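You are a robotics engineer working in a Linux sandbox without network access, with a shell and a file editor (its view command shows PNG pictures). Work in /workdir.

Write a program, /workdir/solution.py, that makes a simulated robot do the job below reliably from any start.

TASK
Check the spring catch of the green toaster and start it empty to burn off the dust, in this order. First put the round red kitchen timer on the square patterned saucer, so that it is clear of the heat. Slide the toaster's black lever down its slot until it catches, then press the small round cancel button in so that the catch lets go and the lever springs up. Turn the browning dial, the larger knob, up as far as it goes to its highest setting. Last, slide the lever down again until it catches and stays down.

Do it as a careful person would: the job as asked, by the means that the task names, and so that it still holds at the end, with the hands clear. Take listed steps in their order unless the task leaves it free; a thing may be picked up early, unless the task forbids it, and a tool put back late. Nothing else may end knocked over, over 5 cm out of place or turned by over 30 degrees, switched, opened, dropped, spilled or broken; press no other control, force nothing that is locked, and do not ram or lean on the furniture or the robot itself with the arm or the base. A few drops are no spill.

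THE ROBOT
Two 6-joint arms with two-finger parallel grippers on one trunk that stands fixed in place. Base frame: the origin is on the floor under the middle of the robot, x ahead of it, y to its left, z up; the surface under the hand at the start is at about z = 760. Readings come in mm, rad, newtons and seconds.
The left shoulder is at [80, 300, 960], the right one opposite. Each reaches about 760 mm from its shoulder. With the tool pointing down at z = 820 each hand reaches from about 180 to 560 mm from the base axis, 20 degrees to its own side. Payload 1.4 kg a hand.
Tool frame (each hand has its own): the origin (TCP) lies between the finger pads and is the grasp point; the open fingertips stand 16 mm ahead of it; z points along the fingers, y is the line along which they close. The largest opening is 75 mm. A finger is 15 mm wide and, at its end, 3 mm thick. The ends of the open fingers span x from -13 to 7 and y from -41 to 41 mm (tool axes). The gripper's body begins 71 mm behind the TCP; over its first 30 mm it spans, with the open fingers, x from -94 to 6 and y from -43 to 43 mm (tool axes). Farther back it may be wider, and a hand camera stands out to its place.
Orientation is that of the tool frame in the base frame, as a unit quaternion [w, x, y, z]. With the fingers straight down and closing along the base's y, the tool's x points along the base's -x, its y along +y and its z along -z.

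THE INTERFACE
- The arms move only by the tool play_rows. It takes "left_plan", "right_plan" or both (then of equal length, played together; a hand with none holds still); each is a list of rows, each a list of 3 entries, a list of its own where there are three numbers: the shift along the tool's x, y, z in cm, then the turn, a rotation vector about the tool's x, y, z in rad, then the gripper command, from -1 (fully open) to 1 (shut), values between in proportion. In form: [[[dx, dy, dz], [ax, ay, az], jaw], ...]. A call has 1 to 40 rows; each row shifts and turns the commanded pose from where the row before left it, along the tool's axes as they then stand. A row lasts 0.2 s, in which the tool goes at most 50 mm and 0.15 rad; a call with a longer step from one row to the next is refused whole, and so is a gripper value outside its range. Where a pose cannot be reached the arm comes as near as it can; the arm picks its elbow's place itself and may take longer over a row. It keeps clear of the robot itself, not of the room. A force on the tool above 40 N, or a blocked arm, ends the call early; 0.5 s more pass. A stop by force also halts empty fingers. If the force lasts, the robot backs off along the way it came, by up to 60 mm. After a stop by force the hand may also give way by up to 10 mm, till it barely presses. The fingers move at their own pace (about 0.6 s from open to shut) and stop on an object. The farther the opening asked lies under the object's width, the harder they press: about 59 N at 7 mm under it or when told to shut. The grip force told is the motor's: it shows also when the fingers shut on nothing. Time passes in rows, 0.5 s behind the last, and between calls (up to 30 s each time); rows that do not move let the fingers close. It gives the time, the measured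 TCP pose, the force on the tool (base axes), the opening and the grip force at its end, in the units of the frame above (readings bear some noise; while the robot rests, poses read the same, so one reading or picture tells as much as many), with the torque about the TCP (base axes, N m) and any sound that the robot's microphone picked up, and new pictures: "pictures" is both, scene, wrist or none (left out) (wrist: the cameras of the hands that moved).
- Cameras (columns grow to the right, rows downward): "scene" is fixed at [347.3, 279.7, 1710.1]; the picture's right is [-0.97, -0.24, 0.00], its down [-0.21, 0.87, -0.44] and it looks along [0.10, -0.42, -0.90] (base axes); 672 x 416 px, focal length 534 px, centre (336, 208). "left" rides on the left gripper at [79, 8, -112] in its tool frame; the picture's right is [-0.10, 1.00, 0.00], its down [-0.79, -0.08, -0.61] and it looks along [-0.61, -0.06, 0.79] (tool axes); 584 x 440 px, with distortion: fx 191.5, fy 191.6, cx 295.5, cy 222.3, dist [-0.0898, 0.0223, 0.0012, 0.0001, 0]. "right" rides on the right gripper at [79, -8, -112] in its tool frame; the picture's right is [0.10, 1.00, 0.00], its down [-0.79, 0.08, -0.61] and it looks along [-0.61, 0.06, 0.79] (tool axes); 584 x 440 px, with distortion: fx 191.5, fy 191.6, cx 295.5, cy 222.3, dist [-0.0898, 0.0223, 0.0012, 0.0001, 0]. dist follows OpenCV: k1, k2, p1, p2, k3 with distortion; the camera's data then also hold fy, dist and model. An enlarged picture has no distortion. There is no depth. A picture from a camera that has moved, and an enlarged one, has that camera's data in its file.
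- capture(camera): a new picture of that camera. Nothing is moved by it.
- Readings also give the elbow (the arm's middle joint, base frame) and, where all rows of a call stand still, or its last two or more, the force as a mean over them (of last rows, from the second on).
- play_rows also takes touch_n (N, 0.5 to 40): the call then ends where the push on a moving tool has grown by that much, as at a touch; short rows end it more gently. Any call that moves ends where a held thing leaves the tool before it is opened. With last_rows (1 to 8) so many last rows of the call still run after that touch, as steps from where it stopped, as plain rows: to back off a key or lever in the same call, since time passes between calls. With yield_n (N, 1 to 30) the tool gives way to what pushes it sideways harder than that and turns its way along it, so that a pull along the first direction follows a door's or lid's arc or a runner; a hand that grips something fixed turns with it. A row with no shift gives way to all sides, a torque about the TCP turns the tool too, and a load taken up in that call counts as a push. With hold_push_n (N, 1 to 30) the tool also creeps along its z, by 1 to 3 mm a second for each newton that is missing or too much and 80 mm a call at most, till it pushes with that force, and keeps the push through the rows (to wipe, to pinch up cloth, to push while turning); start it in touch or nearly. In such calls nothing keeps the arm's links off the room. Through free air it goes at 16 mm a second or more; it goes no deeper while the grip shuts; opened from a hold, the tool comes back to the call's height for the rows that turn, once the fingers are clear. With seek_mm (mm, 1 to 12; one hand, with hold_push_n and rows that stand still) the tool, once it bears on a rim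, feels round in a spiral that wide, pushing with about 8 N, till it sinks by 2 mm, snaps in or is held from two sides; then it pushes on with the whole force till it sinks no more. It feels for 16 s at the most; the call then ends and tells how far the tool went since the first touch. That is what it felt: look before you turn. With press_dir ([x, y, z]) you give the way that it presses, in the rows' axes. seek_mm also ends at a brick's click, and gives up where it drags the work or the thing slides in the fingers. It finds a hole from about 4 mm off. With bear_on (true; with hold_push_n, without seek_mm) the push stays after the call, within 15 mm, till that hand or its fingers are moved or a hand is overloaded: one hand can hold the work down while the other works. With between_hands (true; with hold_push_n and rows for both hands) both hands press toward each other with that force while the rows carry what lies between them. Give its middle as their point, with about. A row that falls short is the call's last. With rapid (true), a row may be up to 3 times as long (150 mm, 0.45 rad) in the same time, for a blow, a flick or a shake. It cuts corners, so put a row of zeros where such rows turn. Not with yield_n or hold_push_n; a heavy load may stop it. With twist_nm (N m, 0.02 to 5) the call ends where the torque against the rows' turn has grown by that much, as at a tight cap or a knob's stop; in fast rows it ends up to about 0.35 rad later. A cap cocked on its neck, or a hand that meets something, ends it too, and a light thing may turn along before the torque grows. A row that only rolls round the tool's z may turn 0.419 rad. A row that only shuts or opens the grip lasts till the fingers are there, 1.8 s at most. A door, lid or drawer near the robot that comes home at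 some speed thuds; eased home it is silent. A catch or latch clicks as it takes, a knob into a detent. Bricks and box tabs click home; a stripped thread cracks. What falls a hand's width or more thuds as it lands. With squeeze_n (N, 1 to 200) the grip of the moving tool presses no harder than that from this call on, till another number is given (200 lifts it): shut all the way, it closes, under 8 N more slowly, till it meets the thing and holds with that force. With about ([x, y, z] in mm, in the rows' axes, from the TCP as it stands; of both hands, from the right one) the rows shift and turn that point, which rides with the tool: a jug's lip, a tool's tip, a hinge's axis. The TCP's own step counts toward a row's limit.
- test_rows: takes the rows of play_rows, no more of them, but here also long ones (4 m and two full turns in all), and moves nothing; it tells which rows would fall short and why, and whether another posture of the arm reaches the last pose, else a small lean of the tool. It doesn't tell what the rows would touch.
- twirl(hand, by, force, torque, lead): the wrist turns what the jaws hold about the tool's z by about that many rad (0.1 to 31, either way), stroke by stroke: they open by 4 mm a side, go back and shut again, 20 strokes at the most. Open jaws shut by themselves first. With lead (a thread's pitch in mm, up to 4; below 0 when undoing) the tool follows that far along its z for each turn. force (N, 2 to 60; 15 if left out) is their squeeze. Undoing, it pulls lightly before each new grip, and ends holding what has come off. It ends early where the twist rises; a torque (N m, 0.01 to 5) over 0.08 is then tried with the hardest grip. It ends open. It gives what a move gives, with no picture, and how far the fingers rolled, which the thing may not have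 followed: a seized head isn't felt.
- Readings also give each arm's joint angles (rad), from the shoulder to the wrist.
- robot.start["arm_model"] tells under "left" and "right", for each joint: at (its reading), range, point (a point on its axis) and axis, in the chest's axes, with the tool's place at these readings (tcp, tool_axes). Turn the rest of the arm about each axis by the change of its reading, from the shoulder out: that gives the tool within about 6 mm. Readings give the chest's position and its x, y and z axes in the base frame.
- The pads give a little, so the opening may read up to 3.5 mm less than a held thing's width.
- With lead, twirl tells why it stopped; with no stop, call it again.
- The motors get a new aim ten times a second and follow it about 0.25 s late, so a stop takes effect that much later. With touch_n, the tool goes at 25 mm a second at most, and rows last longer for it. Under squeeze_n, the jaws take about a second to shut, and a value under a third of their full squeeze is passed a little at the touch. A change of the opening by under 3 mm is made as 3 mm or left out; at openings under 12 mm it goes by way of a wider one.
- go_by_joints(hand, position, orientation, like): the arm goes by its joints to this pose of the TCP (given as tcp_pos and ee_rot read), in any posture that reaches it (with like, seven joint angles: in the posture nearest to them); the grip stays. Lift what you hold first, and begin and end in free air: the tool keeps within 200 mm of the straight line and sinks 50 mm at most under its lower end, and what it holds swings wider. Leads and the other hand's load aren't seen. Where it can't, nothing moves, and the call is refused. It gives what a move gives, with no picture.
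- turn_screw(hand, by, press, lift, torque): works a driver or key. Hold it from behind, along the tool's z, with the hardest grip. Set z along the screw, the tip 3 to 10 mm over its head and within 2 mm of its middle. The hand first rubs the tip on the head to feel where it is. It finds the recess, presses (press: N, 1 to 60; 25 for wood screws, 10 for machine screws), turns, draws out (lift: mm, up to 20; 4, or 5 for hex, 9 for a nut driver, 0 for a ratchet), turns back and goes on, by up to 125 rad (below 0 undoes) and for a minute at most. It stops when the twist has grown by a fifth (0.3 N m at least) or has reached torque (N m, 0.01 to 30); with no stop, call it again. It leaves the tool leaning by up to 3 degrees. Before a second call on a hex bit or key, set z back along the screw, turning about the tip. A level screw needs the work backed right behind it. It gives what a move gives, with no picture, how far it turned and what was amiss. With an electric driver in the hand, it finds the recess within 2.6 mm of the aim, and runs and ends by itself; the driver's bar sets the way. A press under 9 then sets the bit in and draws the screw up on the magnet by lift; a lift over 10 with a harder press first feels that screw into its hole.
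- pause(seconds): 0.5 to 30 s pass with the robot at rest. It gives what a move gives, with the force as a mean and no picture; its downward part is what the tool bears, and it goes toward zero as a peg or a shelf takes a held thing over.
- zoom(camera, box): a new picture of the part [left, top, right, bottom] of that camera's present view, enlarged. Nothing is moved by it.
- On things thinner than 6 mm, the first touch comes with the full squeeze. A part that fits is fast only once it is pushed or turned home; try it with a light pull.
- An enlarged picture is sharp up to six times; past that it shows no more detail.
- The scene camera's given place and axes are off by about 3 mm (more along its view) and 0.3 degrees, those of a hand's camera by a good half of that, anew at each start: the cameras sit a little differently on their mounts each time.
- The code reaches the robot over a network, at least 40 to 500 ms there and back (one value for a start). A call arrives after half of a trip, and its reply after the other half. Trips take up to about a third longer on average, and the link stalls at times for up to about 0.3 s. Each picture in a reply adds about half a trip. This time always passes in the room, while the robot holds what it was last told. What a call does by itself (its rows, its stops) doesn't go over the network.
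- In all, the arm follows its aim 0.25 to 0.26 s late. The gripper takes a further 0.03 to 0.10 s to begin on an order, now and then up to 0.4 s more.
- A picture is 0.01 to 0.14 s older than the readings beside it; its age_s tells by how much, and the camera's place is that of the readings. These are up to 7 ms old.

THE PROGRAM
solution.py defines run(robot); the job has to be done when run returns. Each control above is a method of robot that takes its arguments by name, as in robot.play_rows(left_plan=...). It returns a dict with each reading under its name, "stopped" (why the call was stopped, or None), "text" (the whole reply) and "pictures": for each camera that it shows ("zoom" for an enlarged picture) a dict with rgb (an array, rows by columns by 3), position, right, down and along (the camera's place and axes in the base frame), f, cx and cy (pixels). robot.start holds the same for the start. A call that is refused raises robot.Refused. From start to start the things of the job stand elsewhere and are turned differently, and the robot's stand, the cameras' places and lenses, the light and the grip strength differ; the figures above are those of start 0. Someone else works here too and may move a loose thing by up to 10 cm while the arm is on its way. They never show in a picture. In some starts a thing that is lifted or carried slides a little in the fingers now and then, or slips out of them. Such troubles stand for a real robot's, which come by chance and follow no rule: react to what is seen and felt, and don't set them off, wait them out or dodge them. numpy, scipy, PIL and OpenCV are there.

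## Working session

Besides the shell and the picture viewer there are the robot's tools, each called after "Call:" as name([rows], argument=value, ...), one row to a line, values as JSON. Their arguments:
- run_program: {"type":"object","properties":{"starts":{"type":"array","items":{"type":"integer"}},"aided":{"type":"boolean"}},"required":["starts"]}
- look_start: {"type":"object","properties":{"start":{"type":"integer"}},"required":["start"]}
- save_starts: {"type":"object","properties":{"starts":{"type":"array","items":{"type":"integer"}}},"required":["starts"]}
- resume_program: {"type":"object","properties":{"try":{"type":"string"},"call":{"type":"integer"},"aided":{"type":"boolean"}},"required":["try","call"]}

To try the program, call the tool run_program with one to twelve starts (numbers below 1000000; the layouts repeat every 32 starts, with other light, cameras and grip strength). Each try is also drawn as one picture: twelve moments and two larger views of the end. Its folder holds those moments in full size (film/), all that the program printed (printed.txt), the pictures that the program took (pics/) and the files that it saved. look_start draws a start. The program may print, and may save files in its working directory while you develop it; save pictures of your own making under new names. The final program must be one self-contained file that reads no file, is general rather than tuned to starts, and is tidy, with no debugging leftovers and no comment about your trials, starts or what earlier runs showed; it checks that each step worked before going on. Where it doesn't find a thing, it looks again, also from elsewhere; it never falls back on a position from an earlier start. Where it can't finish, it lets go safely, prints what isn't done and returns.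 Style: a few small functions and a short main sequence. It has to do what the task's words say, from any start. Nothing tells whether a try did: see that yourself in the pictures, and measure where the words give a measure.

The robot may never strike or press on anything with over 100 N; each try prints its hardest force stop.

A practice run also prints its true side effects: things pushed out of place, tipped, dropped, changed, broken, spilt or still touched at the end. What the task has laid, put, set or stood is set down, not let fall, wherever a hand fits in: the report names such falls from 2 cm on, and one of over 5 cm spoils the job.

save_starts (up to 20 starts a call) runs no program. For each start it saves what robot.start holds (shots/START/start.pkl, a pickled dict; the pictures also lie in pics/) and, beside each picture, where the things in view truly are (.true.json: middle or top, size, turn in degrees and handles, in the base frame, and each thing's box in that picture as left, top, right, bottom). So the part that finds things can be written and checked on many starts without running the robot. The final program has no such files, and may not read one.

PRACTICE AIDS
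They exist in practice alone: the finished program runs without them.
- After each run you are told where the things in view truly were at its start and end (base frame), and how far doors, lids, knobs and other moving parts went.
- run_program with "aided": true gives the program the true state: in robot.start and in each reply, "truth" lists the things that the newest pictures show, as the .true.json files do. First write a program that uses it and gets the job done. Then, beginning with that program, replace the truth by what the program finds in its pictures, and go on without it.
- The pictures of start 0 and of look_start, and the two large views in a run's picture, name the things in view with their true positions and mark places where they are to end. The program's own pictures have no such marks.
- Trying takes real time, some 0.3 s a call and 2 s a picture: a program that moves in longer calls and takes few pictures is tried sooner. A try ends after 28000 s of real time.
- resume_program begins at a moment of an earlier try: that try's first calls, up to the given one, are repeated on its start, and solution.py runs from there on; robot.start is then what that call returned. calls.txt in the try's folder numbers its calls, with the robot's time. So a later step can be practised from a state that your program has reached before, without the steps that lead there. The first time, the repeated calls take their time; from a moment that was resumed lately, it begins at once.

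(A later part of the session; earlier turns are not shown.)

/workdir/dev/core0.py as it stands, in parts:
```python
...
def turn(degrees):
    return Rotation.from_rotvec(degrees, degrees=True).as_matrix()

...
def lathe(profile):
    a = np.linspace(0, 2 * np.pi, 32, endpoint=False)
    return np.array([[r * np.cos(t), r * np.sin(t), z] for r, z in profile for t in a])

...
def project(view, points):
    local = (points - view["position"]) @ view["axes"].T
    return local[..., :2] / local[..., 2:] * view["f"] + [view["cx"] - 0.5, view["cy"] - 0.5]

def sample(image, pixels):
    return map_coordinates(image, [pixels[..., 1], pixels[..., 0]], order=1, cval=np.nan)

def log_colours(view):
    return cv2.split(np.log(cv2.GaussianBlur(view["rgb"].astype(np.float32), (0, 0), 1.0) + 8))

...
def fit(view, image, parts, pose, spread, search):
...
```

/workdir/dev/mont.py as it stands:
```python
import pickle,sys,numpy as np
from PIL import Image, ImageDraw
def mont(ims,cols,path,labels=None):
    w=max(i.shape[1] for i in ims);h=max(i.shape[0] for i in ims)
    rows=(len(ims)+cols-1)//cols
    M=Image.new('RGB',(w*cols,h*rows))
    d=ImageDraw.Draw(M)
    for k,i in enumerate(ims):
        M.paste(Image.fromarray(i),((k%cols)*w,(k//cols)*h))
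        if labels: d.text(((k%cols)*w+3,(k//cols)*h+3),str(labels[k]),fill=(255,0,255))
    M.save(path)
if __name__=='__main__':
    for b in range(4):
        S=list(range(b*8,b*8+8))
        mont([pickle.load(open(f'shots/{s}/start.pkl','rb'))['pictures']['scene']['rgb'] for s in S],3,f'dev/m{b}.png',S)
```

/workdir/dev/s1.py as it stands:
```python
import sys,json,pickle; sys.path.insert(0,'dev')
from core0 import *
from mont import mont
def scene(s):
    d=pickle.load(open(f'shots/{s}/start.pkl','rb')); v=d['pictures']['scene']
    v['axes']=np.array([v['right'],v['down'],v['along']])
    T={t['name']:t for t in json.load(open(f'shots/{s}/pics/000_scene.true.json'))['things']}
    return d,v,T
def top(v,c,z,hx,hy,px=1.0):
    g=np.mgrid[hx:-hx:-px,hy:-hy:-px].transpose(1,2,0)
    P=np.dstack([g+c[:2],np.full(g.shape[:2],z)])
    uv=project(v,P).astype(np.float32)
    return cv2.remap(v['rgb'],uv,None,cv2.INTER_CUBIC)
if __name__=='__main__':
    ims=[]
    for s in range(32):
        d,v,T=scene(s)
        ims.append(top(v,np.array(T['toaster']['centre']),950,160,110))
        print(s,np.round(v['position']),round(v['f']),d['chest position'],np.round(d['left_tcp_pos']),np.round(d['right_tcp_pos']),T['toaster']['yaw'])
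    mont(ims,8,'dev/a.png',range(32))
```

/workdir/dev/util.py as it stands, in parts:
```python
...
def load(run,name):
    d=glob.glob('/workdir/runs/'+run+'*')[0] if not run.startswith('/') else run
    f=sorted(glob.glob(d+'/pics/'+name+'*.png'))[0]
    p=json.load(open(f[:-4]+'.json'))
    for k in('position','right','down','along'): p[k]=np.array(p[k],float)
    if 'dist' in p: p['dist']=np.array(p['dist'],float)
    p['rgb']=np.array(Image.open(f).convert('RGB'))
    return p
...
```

View /workdir/dev/a.png

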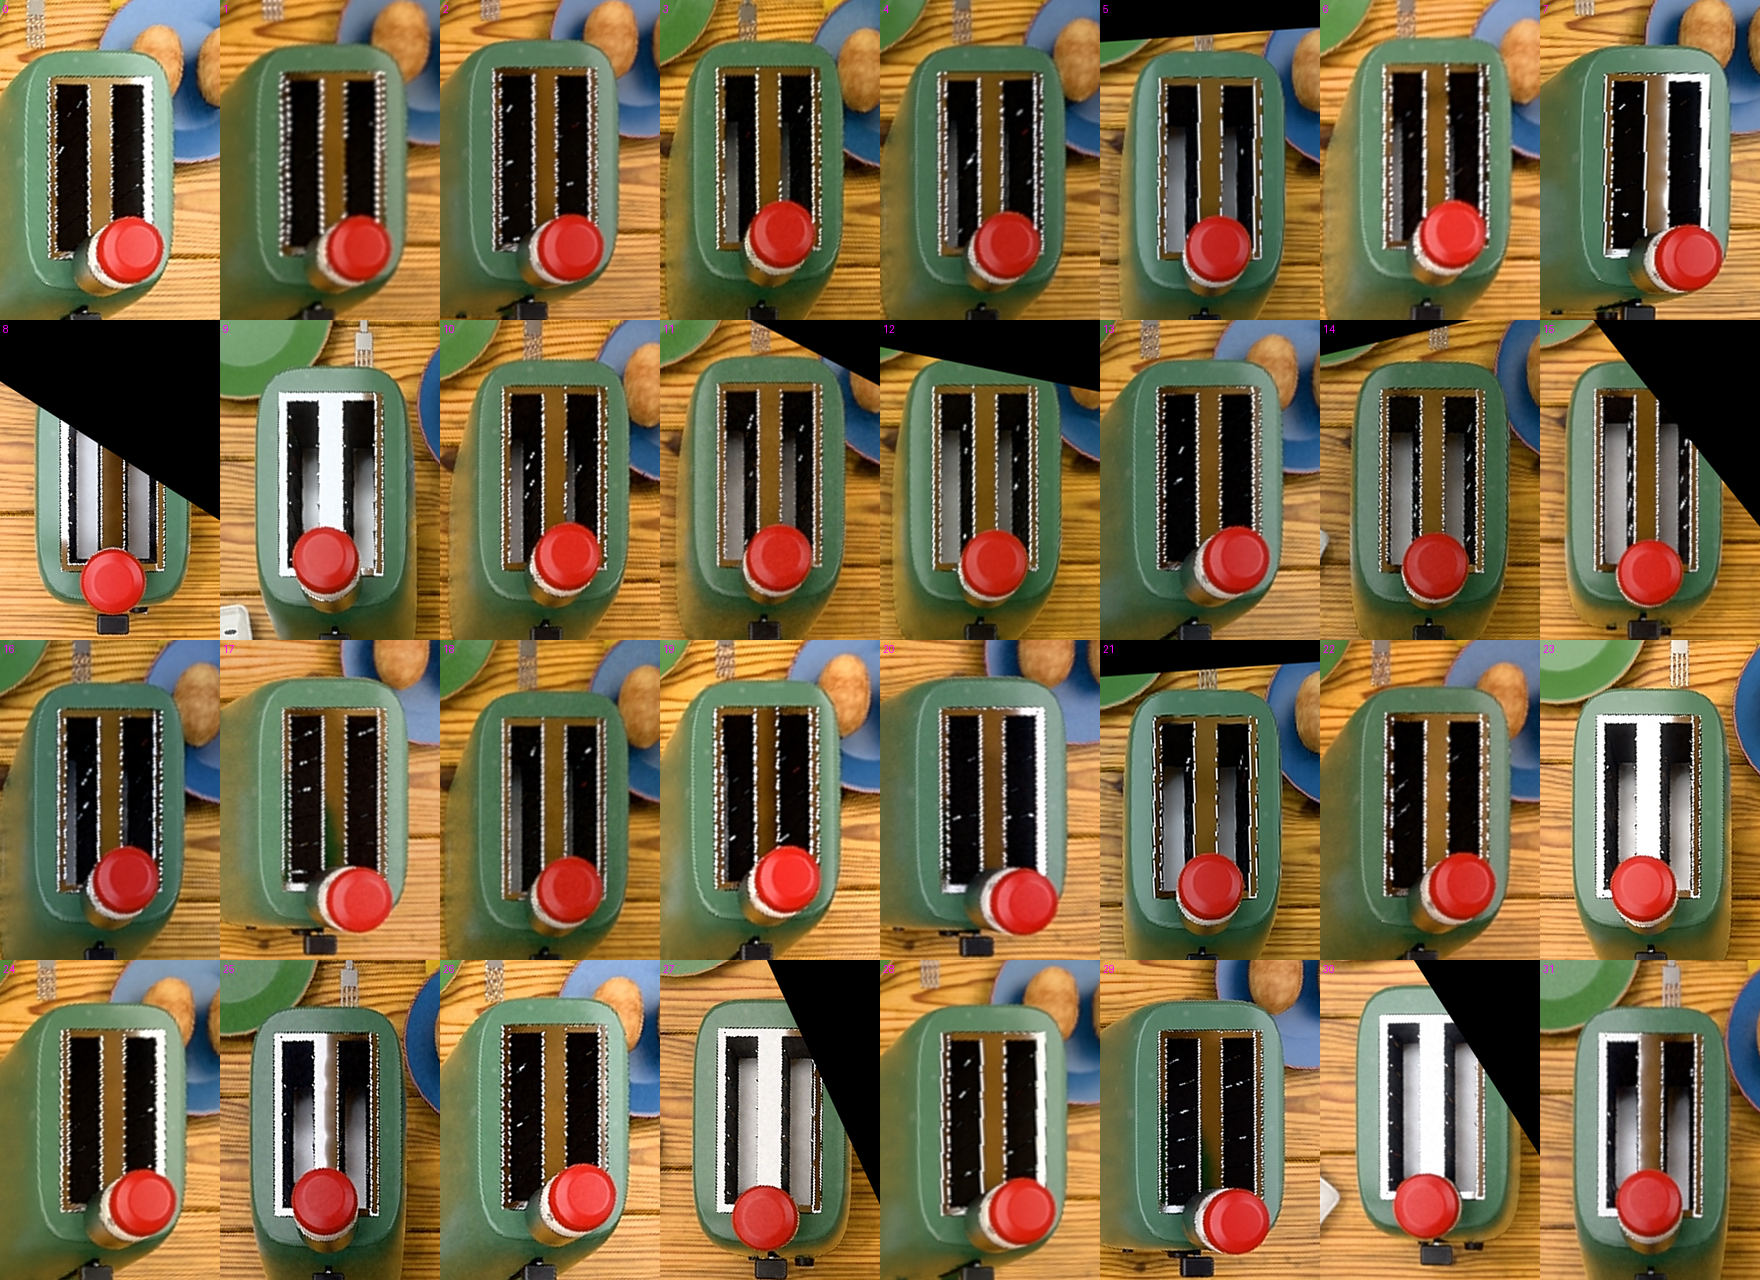

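```bash
cd /workdir && cat > dev/s2.py <<'EOF'
import sys,time; sys.path.insert(0,'dev')
from s1 import *
np.set_printoptions(precision=2,suppress=True,linewidth=200)
def soft(x,w): return np.clip(x/w,-1,1)
def is_green(r,g,b): return soft(np.minimum(g-r-0.12,g-b+0.05),0.08)
def is_red(r,g,b): return soft(np.minimum(r-g,r-b)-0.8,0.2)
def is_white(r,g,b): return soft(np.minimum(0.38-abs(r-b),b-4.5),0.1)
def locate(view,colour,level,depth,yaws):
    grid=np.mgrid[250:950:2.0,-500:500:2.0].transpose(1,2,0)
    plan=np.nan_to_num(sample(colour(*log_colours(view)),project(view,np.dstack([grid,np.full(grid.shape[:2],level)]))))
    near=np.mgrid[-140:141:2,-140:141:2].transpose(1,2,0)
    best=(-1,None,None)
    for yaw in yaws:
        d=depth(*(near@turn(yaw*Z)[:2,:2]).transpose(2,0,1))
        inside,outside=(d>0)&(d<12),(d<0)&(d>-12)
        score=cv2.filter2D(plan,-1,(inside/inside.sum()-outside/outside.sum())/2,borderType=cv2.BORDER_CONSTANT)
        if score.max()>best[0]: best=(score.max(),grid.reshape(-1,2)[score.argmax()],yaw,score)
    s=best[3].copy(); s[np.linalg.norm(grid-best[1],axis=2)<70]=0
    return best[:3]+(s.max(),)
for s in range(32):
    d,v,T=scene(s); t0=time.time()
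    a=locate(v,is_green,950,lambda x,y:np.maximum(abs(x)-92,abs(y)-52),range(-90,90,2))
    b=locate(v,is_white,775,lambda x,y:62-np.maximum(abs(x),abs(y)),range(-45,45,3))
    c=locate(v,is_red,1003,lambda x,y:31-np.hypot(x,y),[0])
    e=locate(v,is_red,813,lambda x,y:31-np.hypot(x,y),[0])
    print(s,'toaster %.2f/%.2f'%(a[0],a[3]),a[1]-T['toaster']['centre'][:2],a[2],'| saucer %.2f/%.2f'%(b[0],b[3]),b[1]-T['square patterned saucer']['centre'][:2],round((b[2]-T['square patterned saucer']['yaw']+45)%90-45),'| timer %.2f/%.2f'%(c[0],c[3]),c[1]-T['kitchen timer']['centre'][:2],'low %.2f/%.2f'%(e[0],e[3]),round(time.time()-t0,1))
EOF
python3 dev/s2.py
```

```text
0 toaster 0.69/0.30 [-6. 10.] 0 | saucer 0.90/0.20 [-9.  9.] 0 | timer 0.78/0.14 [-7. 12.] low 0.41/0.16 0.7
1 toaster 0.61/0.28 [-2. -2.] 0 | saucer 0.89/0.20 [-5. -2.] 0 | timer 0.83/0.54 [-3. -2.] low 0.62/0.51 0.7
2 toaster 0.68/0.31 [2. 6.] 0 | saucer 0.95/0.32 [0. 6.] 2 | timer 0.86/0.16 [1. 6.] low 0.47/0.17 0.6
3 toaster 0.87/0.41 [2. 2.] 0 | saucer 0.90/0.52 [0. 1.] -1 | timer 0.85/0.46 [1. 2.] low 0.48/0.32 0.7
4 toaster 0.84/0.38 [-2.  0.] 0 | saucer 0.89/0.44 [-5.  0.] 0 | timer 0.84/0.38 [-3.  0.] low 0.50/0.34 0.6
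5 toaster 0.89/0.39 [-8.  0.] 0 | saucer 0.86/0.30 [-6.  2.] -1 | timer 0.82/0.47 [-9.  0.] low 0.52/0.50 0.6
6 toaster 0.78/0.38 [ 6. -6.] 0 | saucer 0.87/0.20 [ 2. -4.] 0 | timer 0.80/0.36 [ 3. -6.] low 0.49/0.38 0.7
7 toaster 0.71/0.31 [-4. -6.] 0 | saucer 0.89/0.32 [-4. -6.] -2 | timer 0.87/0.16 [-5. -4.] low 0.48/0.17 0.7
8 toaster 0.42/0.37 [-2. -2.] 0 | saucer 0.88/0.24 [ 0. -2.] 0 | timer 0.82/0.38 [-1. -2.] low 0.53/0.37 0.7
9 toaster 0.76/0.36 [-4.  0.] 0 | saucer 0.89/0.45 [-5. -2.] 0 | timer 0.80/0.32 [-5. -2.] low 0.40/0.36 0.6
10 toaster 0.83/0.39 [ 4. -4.] 0 | saucer 0.90/0.44 [ 3. -4.] 0 | timer 0.85/0.44 [ 1. -4.] low 0.49/0.33 0.7
11 toaster 0.82/0.41 [6. 0.] 0 | saucer 0.90/0.34 [5. 2.] 1 | timer 0.86/0.31 [3. 2.] low 0.49/0.37 0.7
12 toaster 0.83/0.38 [2. 6.] 0 | saucer 0.89/0.31 [1. 8.] -1 | timer 0.86/0.37 [1. 4.] low 0.50/0.40 0.7
13 toaster 0.73/0.32 [4. 2.] 0 | saucer 0.92/0.24 [1. 1.] -1 | timer 0.87/0.15 [1. 2.] low 0.47/0.18 0.6
14 toaster 0.84/0.38 [ 0. -2.] 0 | saucer 0.91/0.26 [0. 0.] 0 | timer 0.89/0.49 [-1. -2.] low 0.49/0.38 0.6
15 toaster 0.58/0.29 [0. 6.] 0 | saucer 0.91/0.48 [1. 5.] 1 | timer 0.88/0.56 [-1.  4.] low 0.50/0.47 0.6
16 toaster 0.86/0.38 [0. 2.] 0 | saucer 0.90/0.46 [0. 1.] -2 | timer 0.82/0.32 [-1.  2.] low 0.60/0.52 0.7
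17 toaster 0.66/0.28 [ 2. -4.] 0 | saucer 0.91/0.28 [ 1. -4.] -2 | timer 0.79/0.47 [ 1. -2.] low 0.48/0.32 0.6
18 toaster 0.86/0.38 [-8. -4.] 0 | saucer 0.91/0.21 [-9. -4.] 1 | timer 0.86/0.49 [-9. -4.] low 0.50/0.34 0.6
19 toaster 0.77/0.36 [2. 4.] 0 | saucer 0.90/0.25 [1. 4.] 2 | timer 0.84/0.37 [3. 4.] low 0.48/0.33 0.6
20 toaster 0.66/0.29 [ 2. -2.] 0 | saucer 0.88/0.40 [-3.  2.] 0 | timer 0.88/0.44 [-1. -2.] low 0.49/0.42 0.6
21 toaster 0.88/0.40 [-8.  6.] 0 | saucer 0.93/0.38 [-7.  7.] -2 | timer 0.84/0.33 [-7.  4.] low 0.50/0.33 0.6
22 toaster 0.60/0.34 [-2. -4.] 0 | saucer 0.90/0.23 [-3. -5.] -1 | timer 0.88/0.20 [-5. -4.] low 0.48/0.21 0.7
23 toaster 0.67/0.32 [-6.  2.] 0 | saucer 0.91/0.40 [-6.  2.] 1 | timer 0.84/0.37 [-7.  2.] low 0.45/0.31 0.7
24 toaster 0.61/0.31 [ 0. -2.] 0 | saucer 0.92/0.20 [ 0. -2.] 1 | timer 0.84/0.15 [-1.  0.] low 0.48/0.24 0.6
25 toaster 0.76/0.35 [-4.  4.] 0 | saucer 0.91/0.58 [-6.  5.] -3 | timer 0.88/0.39 [-5.  4.] low 0.47/0.35 0.6
26 toaster 0.68/0.33 [ 6. -4.] 0 | saucer 0.91/0.20 [ 2. -3.] -1 | timer 0.82/0.16 [ 3. -2.] low 0.44/0.16 0.6
27 toaster 0.54/0.28 [0. 2.] 0 | saucer 0.89/0.28 [0. 2.] 1 | timer 0.87/0.43 [-1.  0.] low 0.49/0.35 0.6
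28 toaster 0.67/0.29 [-2. -2.] 0 | saucer 0.91/0.20 [-4. -3.] 1 | timer 0.85/0.16 [-3. -2.] low 0.46/0.18 0.7
29 toaster 0.69/0.30 [ 0. -2.] 0 | saucer 0.90/0.24 [-1. -2.] 0 | timer 0.86/0.20 [-1.  0.] low 0.48/0.19 0.7
30 toaster 0.54/0.34 [14. -2.] 0 | saucer 0.89/0.22 [14. -2.] 0 | timer 0.82/0.43 [11. -2.] low 0.50/0.49 0.7
31 toaster 0.71/0.32 [-4.  0.] 0 | saucer 0.93/0.55 [-5.  2.] -1 | timer 0.86/0.38 [-7.  0.] low 0.46/0.36 0.7
```

```bash
cd /workdir && python3 -c "
import pickle,sys,numpy as np
sys.path.insert(0,'dev')
from mont import mont
ims=[];lab=[]
for s in (0,3,7,8,11,14,16,24):
    d=pickle.load(open(f'runs/005_start{s}/log.pkl','rb'))
    for v in d['log']:
        if v['tag']=='timer_near' or (v['tag']=='timer_far' and v['side']=='left'): ims.append(v['rgb'][150:400,150:440]);lab.append((s,v['tag'],v.get('side')))
print(v.keys(),v['f'],v['cx'],v['cy'])
print(d['truth']['kitchen timer'],d['truth']['dial'],d['truth']['square patterned saucer'])
mont(ims,6,'dev/a.png',lab)
"
```

```text
dict_keys(['position', 'right', 'down', 'along', 'f', 'cx', 'cy', 'age_s', 'rgb', 'tag', 'tcp', 'rot', 'side', 'gap', 'joints']) 353.4 292.9 370.4
{'name': 'kitchen timer', 'centre': [593.0, -130.0, 967.0], 'size': [62.0, 62.0, 34.0], 'yaw': 91.0, 'tilt': 2, 'foot_top_z': [948.0, 985.0]} {'name': 'dial', 'centre': [592.0, -131.0, 997.0], 'moves': 'turns', 'axis': [0.04, 0.0, -1.0], 'pivot': [593.0, -130.0, 989.0], 'now': 0.0, 'shut_open': [0.0, 355.0]} {'name': 'square patterned saucer', 'centre': [504.0, 80.0, 768.0], 'size': [125.0, 125.0, 16.0], 'yaw': -34.0, 'tilt': 0, 'foot_top_z': [760.0, 776.0]}
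```

View /workdir/dev/a.png

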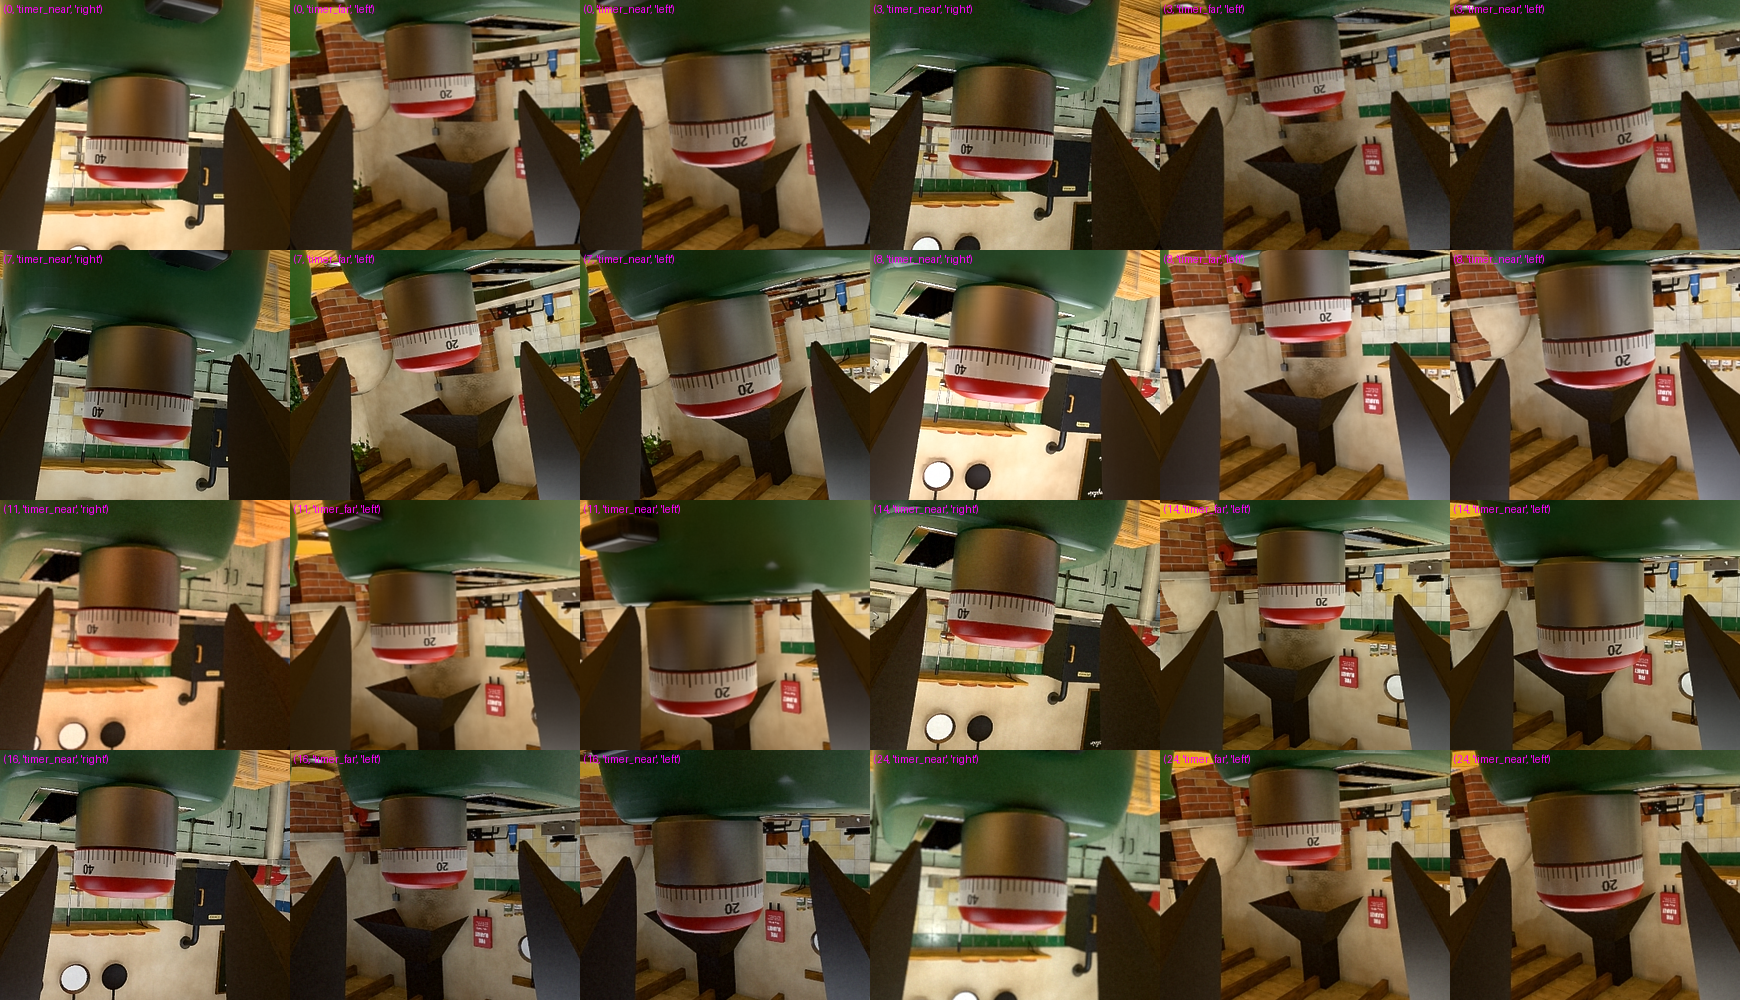

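```bash
cd /workdir && cat > dev/s3.py <<'EOF'
import sys,time; sys.path.insert(0,'dev')
from s1 import *
np.set_printoptions(precision=1,suppress=True,linewidth=200)
def redness(v):
    r,g,b=log_colours(v); return r-np.maximum(g,b)
ims=[];lab=[]
FULL=lathe([(31,0),(31,49),(30.5,54),(27,58),(20,60)])
rings=[lathe([p]) for p in [(31,0),(31,34),(31,49),(30.5,54),(27,58),(20,60)]]
CAP=[(lathe([(30.7,49),(30.5,54),(27,58),(20,60)]),lambda p:(p[:,2]>49.1)|(p[:,0]<-3))]
for s in (0,8,16):
    d=pickle.load(open(f'runs/005_start{s}/log.pkl','rb'))
    c=np.array(d['truth']['kitchen timer']['centre'])-[0,0,17]
    for v in d['log']:
        if v['tag']=='scene_timer' or (v['tag']=='timer_near' and v['side']=='right'):
            v['axes']=np.array([v['right'],v['down'],v['along']])
            w=c-v['position']; A=turn(np.degrees(np.arctan2(w[1],w[0]))*Z)
            pose=lambda x,p:p@A.T@turn(x[3:]).T+c+x[:3]
            x,sup=fit(v,redness(v),CAP,pose,np.array([12,12,12,3,3,3.]),60)
            print(s,v['tag'],x,sup)
            u=project(v,pose(x,np.array([[0,0,35.]])))[0].astype(int); k=6 if 'near' in v['tag'] else 2; h=420//k
            M=np.array([[k,0,420-k*u[0]],[0,k,420-k*u[1]]],float)
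            im=cv2.warpAffine(v['rgb'],M,(840,840),flags=cv2.INTER_CUBIC)
            for r in rings:
                q=project(v,pose(x,r))@M[:,:2].T+M[:,2]
                for a in q: cv2.circle(im,tuple(np.round(a).astype(int)),2,(0,255,255),-1)
            ims.append(im);lab.append(s)
mont(ims[0::2]+ims[1::2],3,'dev/a.png')
EOF
python3 dev/s3.py
```

```text
0 scene_timer [-6.  13.1  1.2  3.  -2.4  2.2] [1.]
0 timer_near [ 8.   4.3 17.6  0.5  1.4  0.1] [1.]
8 scene_timer [-0.1 -3.5 11.7 -0.6  0.2  0.4] [1.]
8 timer_near [ 4.8 -3.2 -9.1  0.2 -0.9 -0.1] [0.7]
16 scene_timer [ 0.9  2.  -1.   1.7 -2.4  0.6] [1.]
16 timer_near [ 12.9  -6.3 -12.7  -5.1  -3.6  -0.5] [0.6]
```

View /workdir/dev/a.png

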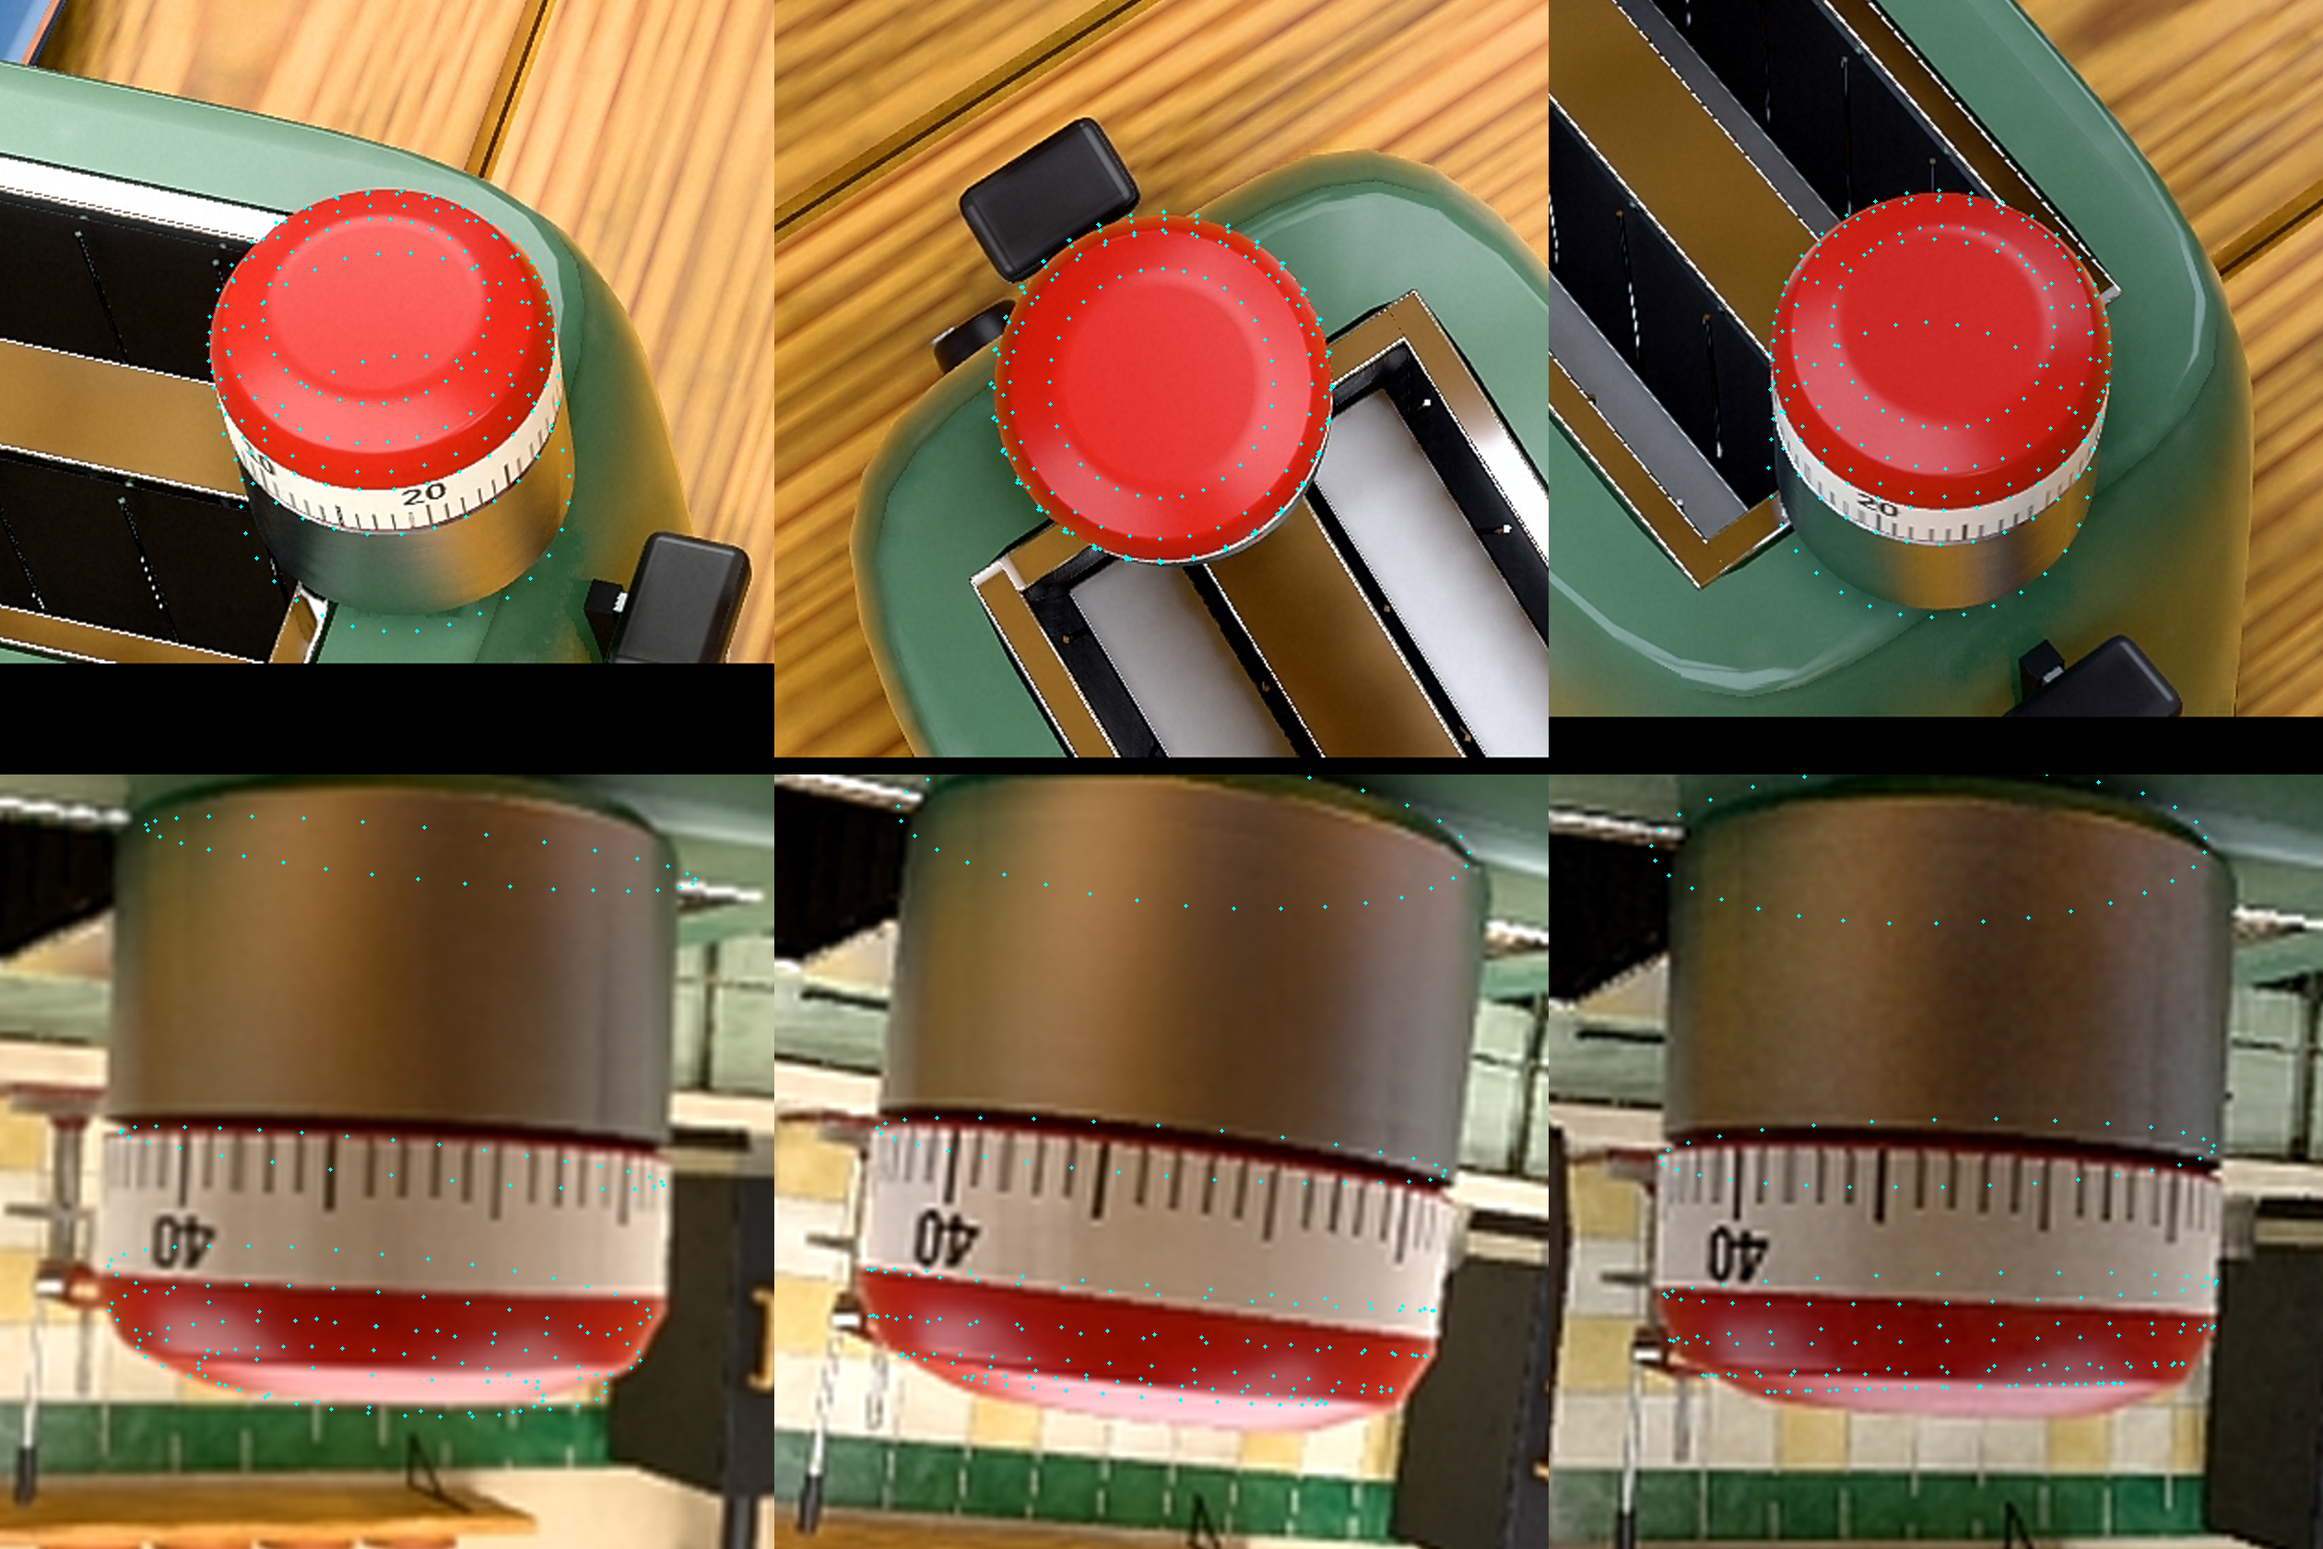

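```bash
cd /workdir && cut -c1-210 runs/006_start0/log.txt | sed 's/ T=.*tilt=[0-9]*//' | head -90
```

```text
1 t2.6 r 10 [ 458.7 -129.7  911.2] F [-1.  -1.4  2. ] gap 75.0 lev=-0.0 btn=-0.0 dial=100.0
2 zoom right lev=-0.0 btn=-0.0 dial=100.0
sight [ -2.6  -7.6 -13.5  -0.3   1.8   1.8] [ 93.2 100.  100.  100. ] total [ -2.6  -7.6 -13.5] [-0.3  1.8  1.8]
3 t4.2 r 4 [ 500.3 -119.4  960.8] F [-4.8 -2.7 -0.5] gap 0.0 lev=-0.0 btn=-0.0 dial=100.0
4 t4.9 r 1 [ 503.9 -122.8  966.3] F [-4.8 -1.9 -3.2] gap 0.0 lev=-0.0 btn=-0.0 dial=100.0
5 zoom right lev=-0.0 btn=-0.0 dial=100.0
sight [-0.2  3.7 -0.5  0.  -0.   0.4] [  0.    0.  100.    0.   89.1] total [ -2.8  -3.9 -14. ] [-0.3  1.8  2.2]
6 t6.0 r 2 [ 532.8 -128.8  961.1] F [-6.5 -2.2 -0.5] gap 0.0 lev=-0.0 btn=-0.0 dial=100.0
7 t6.8 r 1 [ 536.7 -125.6  963.3] F [-6.5 -2.6 -1.1] gap 0.0 lev=-0.0 btn=-0.0 dial=100.0
8 t7.5 r 1 [ 536.6 -125.7  963.3] F [-3.1 -1.1 -1.3] gap 0.0 lev=-0.0 btn=-0.0 dial=100.0
9 t8.3 r 1 [ 535.4 -126.4  961.3] F [-1.3 -0.6 -2.6] gap 0.0 lev=-0.0 btn=-0.0 dial=100.0
10 t9.4 r 3 [ 536.6 -125.7  954.5] F [0.5 1.4 2.8] gap 0.0 lev=-0.0 btn=-0.0 dial=100.0
chin [-12.6   0.5 167.7] [ 0.3 -0.2  0.2]
11 t10.6 r 3 [ 539.5 -124.1  949.9] F [-0.5 -0.1  4.6] gap 0.0 lev=-0.0 btn=-0.0 dial=100.0
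chin [ -9.5   2.2 163.4] [ 0.9 -1.5  0.1]
12 t11.8 r 3 [ 540.9 -123.6  948.9] F [-5.9 -3.9  3.5] gap 0.0 lev=-0.0 btn=-0.0 dial=100.0
chin [ -7.9   2.7 162.5] [ 1.  -2.4 -0.2]
13 t12.9 r 3 [ 541.4 -124.5  948.4] F [-1.3  0.9  5.7] gap 0.0 lev=-0.0 btn=-0.0 dial=100.0
chin [ -7.4   1.8 162. ] [ 1.1 -2.3 -0.3]
14 t14.1 r 3 [ 539.6 -125.1  945.1] F [-1.3 -1.2  6. ] gap 0.0 lev=3.0 btn=-0.0 dial=100.0
chin [ -9.3   1.1 158.6] [ 0.8 -1.8 -0.3]
15 zoom right lev=3.0 btn=-0.0 dial=100.0
16 t15.3 r 3 [ 538.1 -125.2  939.7] F [-0.2  0.6  7.3] gap 0.0 lev=7.8 btn=-0.0 dial=100.0
chin [-10.9   1.  153.1] [ 0.5 -1.1 -0.1]
17 t16.5 r 3 [ 537.  -124.9  935.3] F [0.2 1.1 9.3] gap 0.0 lev=12.0 btn=-0.0 dial=100.0
chin [-12.1   1.3 148.7] [ 0.4 -1.   0.1]
18 t17.6 r 3 [ 535.3 -126.7  925.6] F [-1.  -0.4 10. ] gap 0.0 lev=21.6 btn=-0.0 dial=100.0
chin [-13.9  -0.6 138.9] [ 0.1 -0.4 -0.2]
19 t18.6 r 2 [ 535.4 -126.4  919. ] F [-2.3  0.7 11.3] gap 0.0 lev=27.4 btn=-0.0 dial=100.0
chin [-13.7  -0.2 132.3] [ 0.4 -0.7 -0.1]
20 zoom right lev=27.8 btn=-0.0 dial=100.0
21 t19.6 r 2 [ 535.4 -125.1  910.6] F [-3.4 -0.7 12.6] gap 0.0 lev=35.8 btn=-0.0 dial=100.0
chin [-13.8   1.1 123.9] [ 0.3 -0.6  0.2]
22 t20.6 r 2 [ 535.1 -125.2  903.4] F [-3.7  0.1 13.2] gap 0.0 lev=42.4 btn=-0.0 dial=100.0
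chin [-14.1   1.  116.7] [ 0.3 -0.4 -0.1]
23 t21.5 r 2 [ 535.  -124.4  895.2] F [-6.3  0.1 12.5] gap 0.0 lev=50.6 btn=-0.0 dial=100.0
chin [-14.1   1.8 108.5] [ 0.3 -0.7  0.3]
24 t22.7 r 3 [ 533.  -126.9  871.1] F [-0.2 -0.2  9.1] gap 0.0 lev=75.2 btn=-0.0 dial=100.0
chin [-16.4  -0.9  84.2] [-0.6  0.6  0.1]
25 t23.9 r 3 [ 539.3 -129.   870.2] F [-4.  -2.  11.3] gap 0.0 lev=75.4 btn=-0.0 dial=100.0
chin [-9.7 -2.9 83.7] [ 0.5 -1.5 -0.8]
clock: 23.9
left_tcp_pos: [398.2, 298.3, 886.4]
left_ee_rot: [0.003, 0.005, 1.0, 0.0]
left_contact_force: [-0.1, 0.2, -1.7]
left_ft_torque: [0.01, -0.06, 0.01]
left_finger_gap: 75.0
left_grasp_force: 0.1
left_joint angles: [0.005, 0.466, 0.0, 1.623, 1.049, 1.571, -0.005]
left_elbow: [197.9, 299.0, 1195.9]
right_tcp_pos: [539.3, -129.0, 870.2]
right_ee_rot: [0.487, 0.026, 0.873, -0.006]
right_contact_force: [-4.0, -2.0, 11.3]
right_ft_torque: [-0.02, -0.02, 0.12]
right_finger_gap: 0.0
right_grasp_force: 40.7
right_joint angles: [0.452, 0.483, 0.0, 1.995, -0.297, 1.986, 0.293]
right_elbow: [189.1, -238.0, 1193.9]
right joints allow a turn about the tool's z of: [1.745, -2.443]
chest position: [-0.1, 0.1, 960.0]
chest axes: [[1.0, 0.0, 0.0002], [0.0, 1.0, 0.0], [-0.0002, 0.0, 1.0]]
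26 t24.8 r 2 [ 533.9 -133.2  872.3] F [-0.9  0.4  5.2] gap 0.0 lev=75.2 btn=-0.0 dial=100.0
27 t26.2 r 4 [ 469.  -136.3  874.9] F [ 6.2  3.2 -1.1] gap 0.0 lev=75.4 btn=-0.0 dial=100.0
28 t27.3 r 3 [ 491.  -126.5  915.6] F [ 3.7  3.7 -1.2] gap 0.0 lev=75.4 btn=-0.0 dial=100.0
29 zoom right lev=75.4 btn=-0.0 dial=100.0
30 t29.0 r 5 [496.3 -95.4 848.2] F [-0.3 -1.1  2.3] gap 0.0 lev=75.4 btn=-0.0 dial=100.0
31 t29.7 r 1 [493.6 -96.3 838.3] F [-2.  -3.4  1.7] gap 0.0 lev=75.4 btn=-0.0 dial=100.0
32 t30.7 r 2 [515.6 -94.4 835.4] F [-6.6 -2.6  2.1] gap 0.0 lev=75.4 btn=-0.0 dial=100.0
33 t31.4 r 1 [518.3 -97.  835.6] F [-4.6 -2.   0.5] gap 0.0 lev=75.4 btn=-0.0 dial=100.0
34 zoom right lev=75.4 btn=-0.0 dial=100.0
sight [ 2.2 -2.9  0.3 -0.2  0.1  0.7] [ 96.6 100.  100. ] total [ -0.6  -6.8 -13.7] [-0.5  1.9  2.9]
35 t32.5 r 2 [520.8 -94.6 811.1] F [-3.7 -2.3  2.3] gap 0.0 lev=75.4 btn=-0.0 dial=100.0
36 t33.3 r 1 [524.6 -92.1 814.1] F [-3.5 -0.9  1.3] gap 0.0 lev=75.4 btn=-0.0 dial=100.0
37 t34.0 r 1 [525.2 -93.2 814.3] F [-1.1 -0.6  1.2] gap 0.0 lev=75.4 btn=-0.0 dial=100.0
38 t34.8 r 1 [525.  -92.7 814.2] F [-0.7 -0.2  0. ] gap 0.0 lev=75.4 btn=-0.0 dial=100.0
39 t35.5 r 1 [525.  -92.8 814.1] F [0.6 0.2 1.3] gap 0.0 lev=75.4 btn=-0.0 dial=100.0
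40 zoom right lev=75.4 btn=-0.0 dial=100.0
41 t36.9 r 3 [525.1 -93.7 811.9] F [-3.4  0.   2.6] gap 0.0 lev=75.4 btn=-0.0 dial=100.0
nose [-16.4  29.5  33.6]
42 t38.0 r 3 [529.9 -93.2 813.2] F [-3.4 -1.6  1.4] gap 0.0 lev=75.4 btn=-0.0 dial=100.0
nose [-11.6  30.   35. ]
43 t39.2 r 3 [532.4 -92.7 813.2] F [-4.1 -1.3  1.3] gap 0.0 lev=75.4 btn=-0.0 dial=100.0
nose [-9.1 30.5 35. ]
44 t40.3 r 3 [533.3 -92.4 810.3] F [-5.5 -2.1  1.8] gap 0.0 lev=75.4 btn=0.3 dial=100.0
nose [-8.3 30.8 31.9]
45 t41.5 r 3 [537.3 -72.1 826.6] F [-1.9  0.7  1.1] gap 0.1 lev=-0.0 btn=-0.0 dial=100.0 heard: pop, click stops so far: 1, the hardest at 40 N stopped
nose [-4.1 51.8 49. ]
46 zoom right lev=-0.0 btn=-0.0 dial=100.0
47 t42.7 r 3 [498.8 -97.5 811.1] F [ 3.7  4.1 -2.4] gap 0.0 lev=-0.0 btn=-0.0 dial=100.0 stops so far: 1, the hardest at 40 N
48 t43.5 r 1 [502.6 -98.4 822.4] F [ 5.1  3.3 -3. ] gap 0.0 lev=-0.0 btn=-0.0 dial=100.0 stops so far: 1, the hardest at 40 N
```

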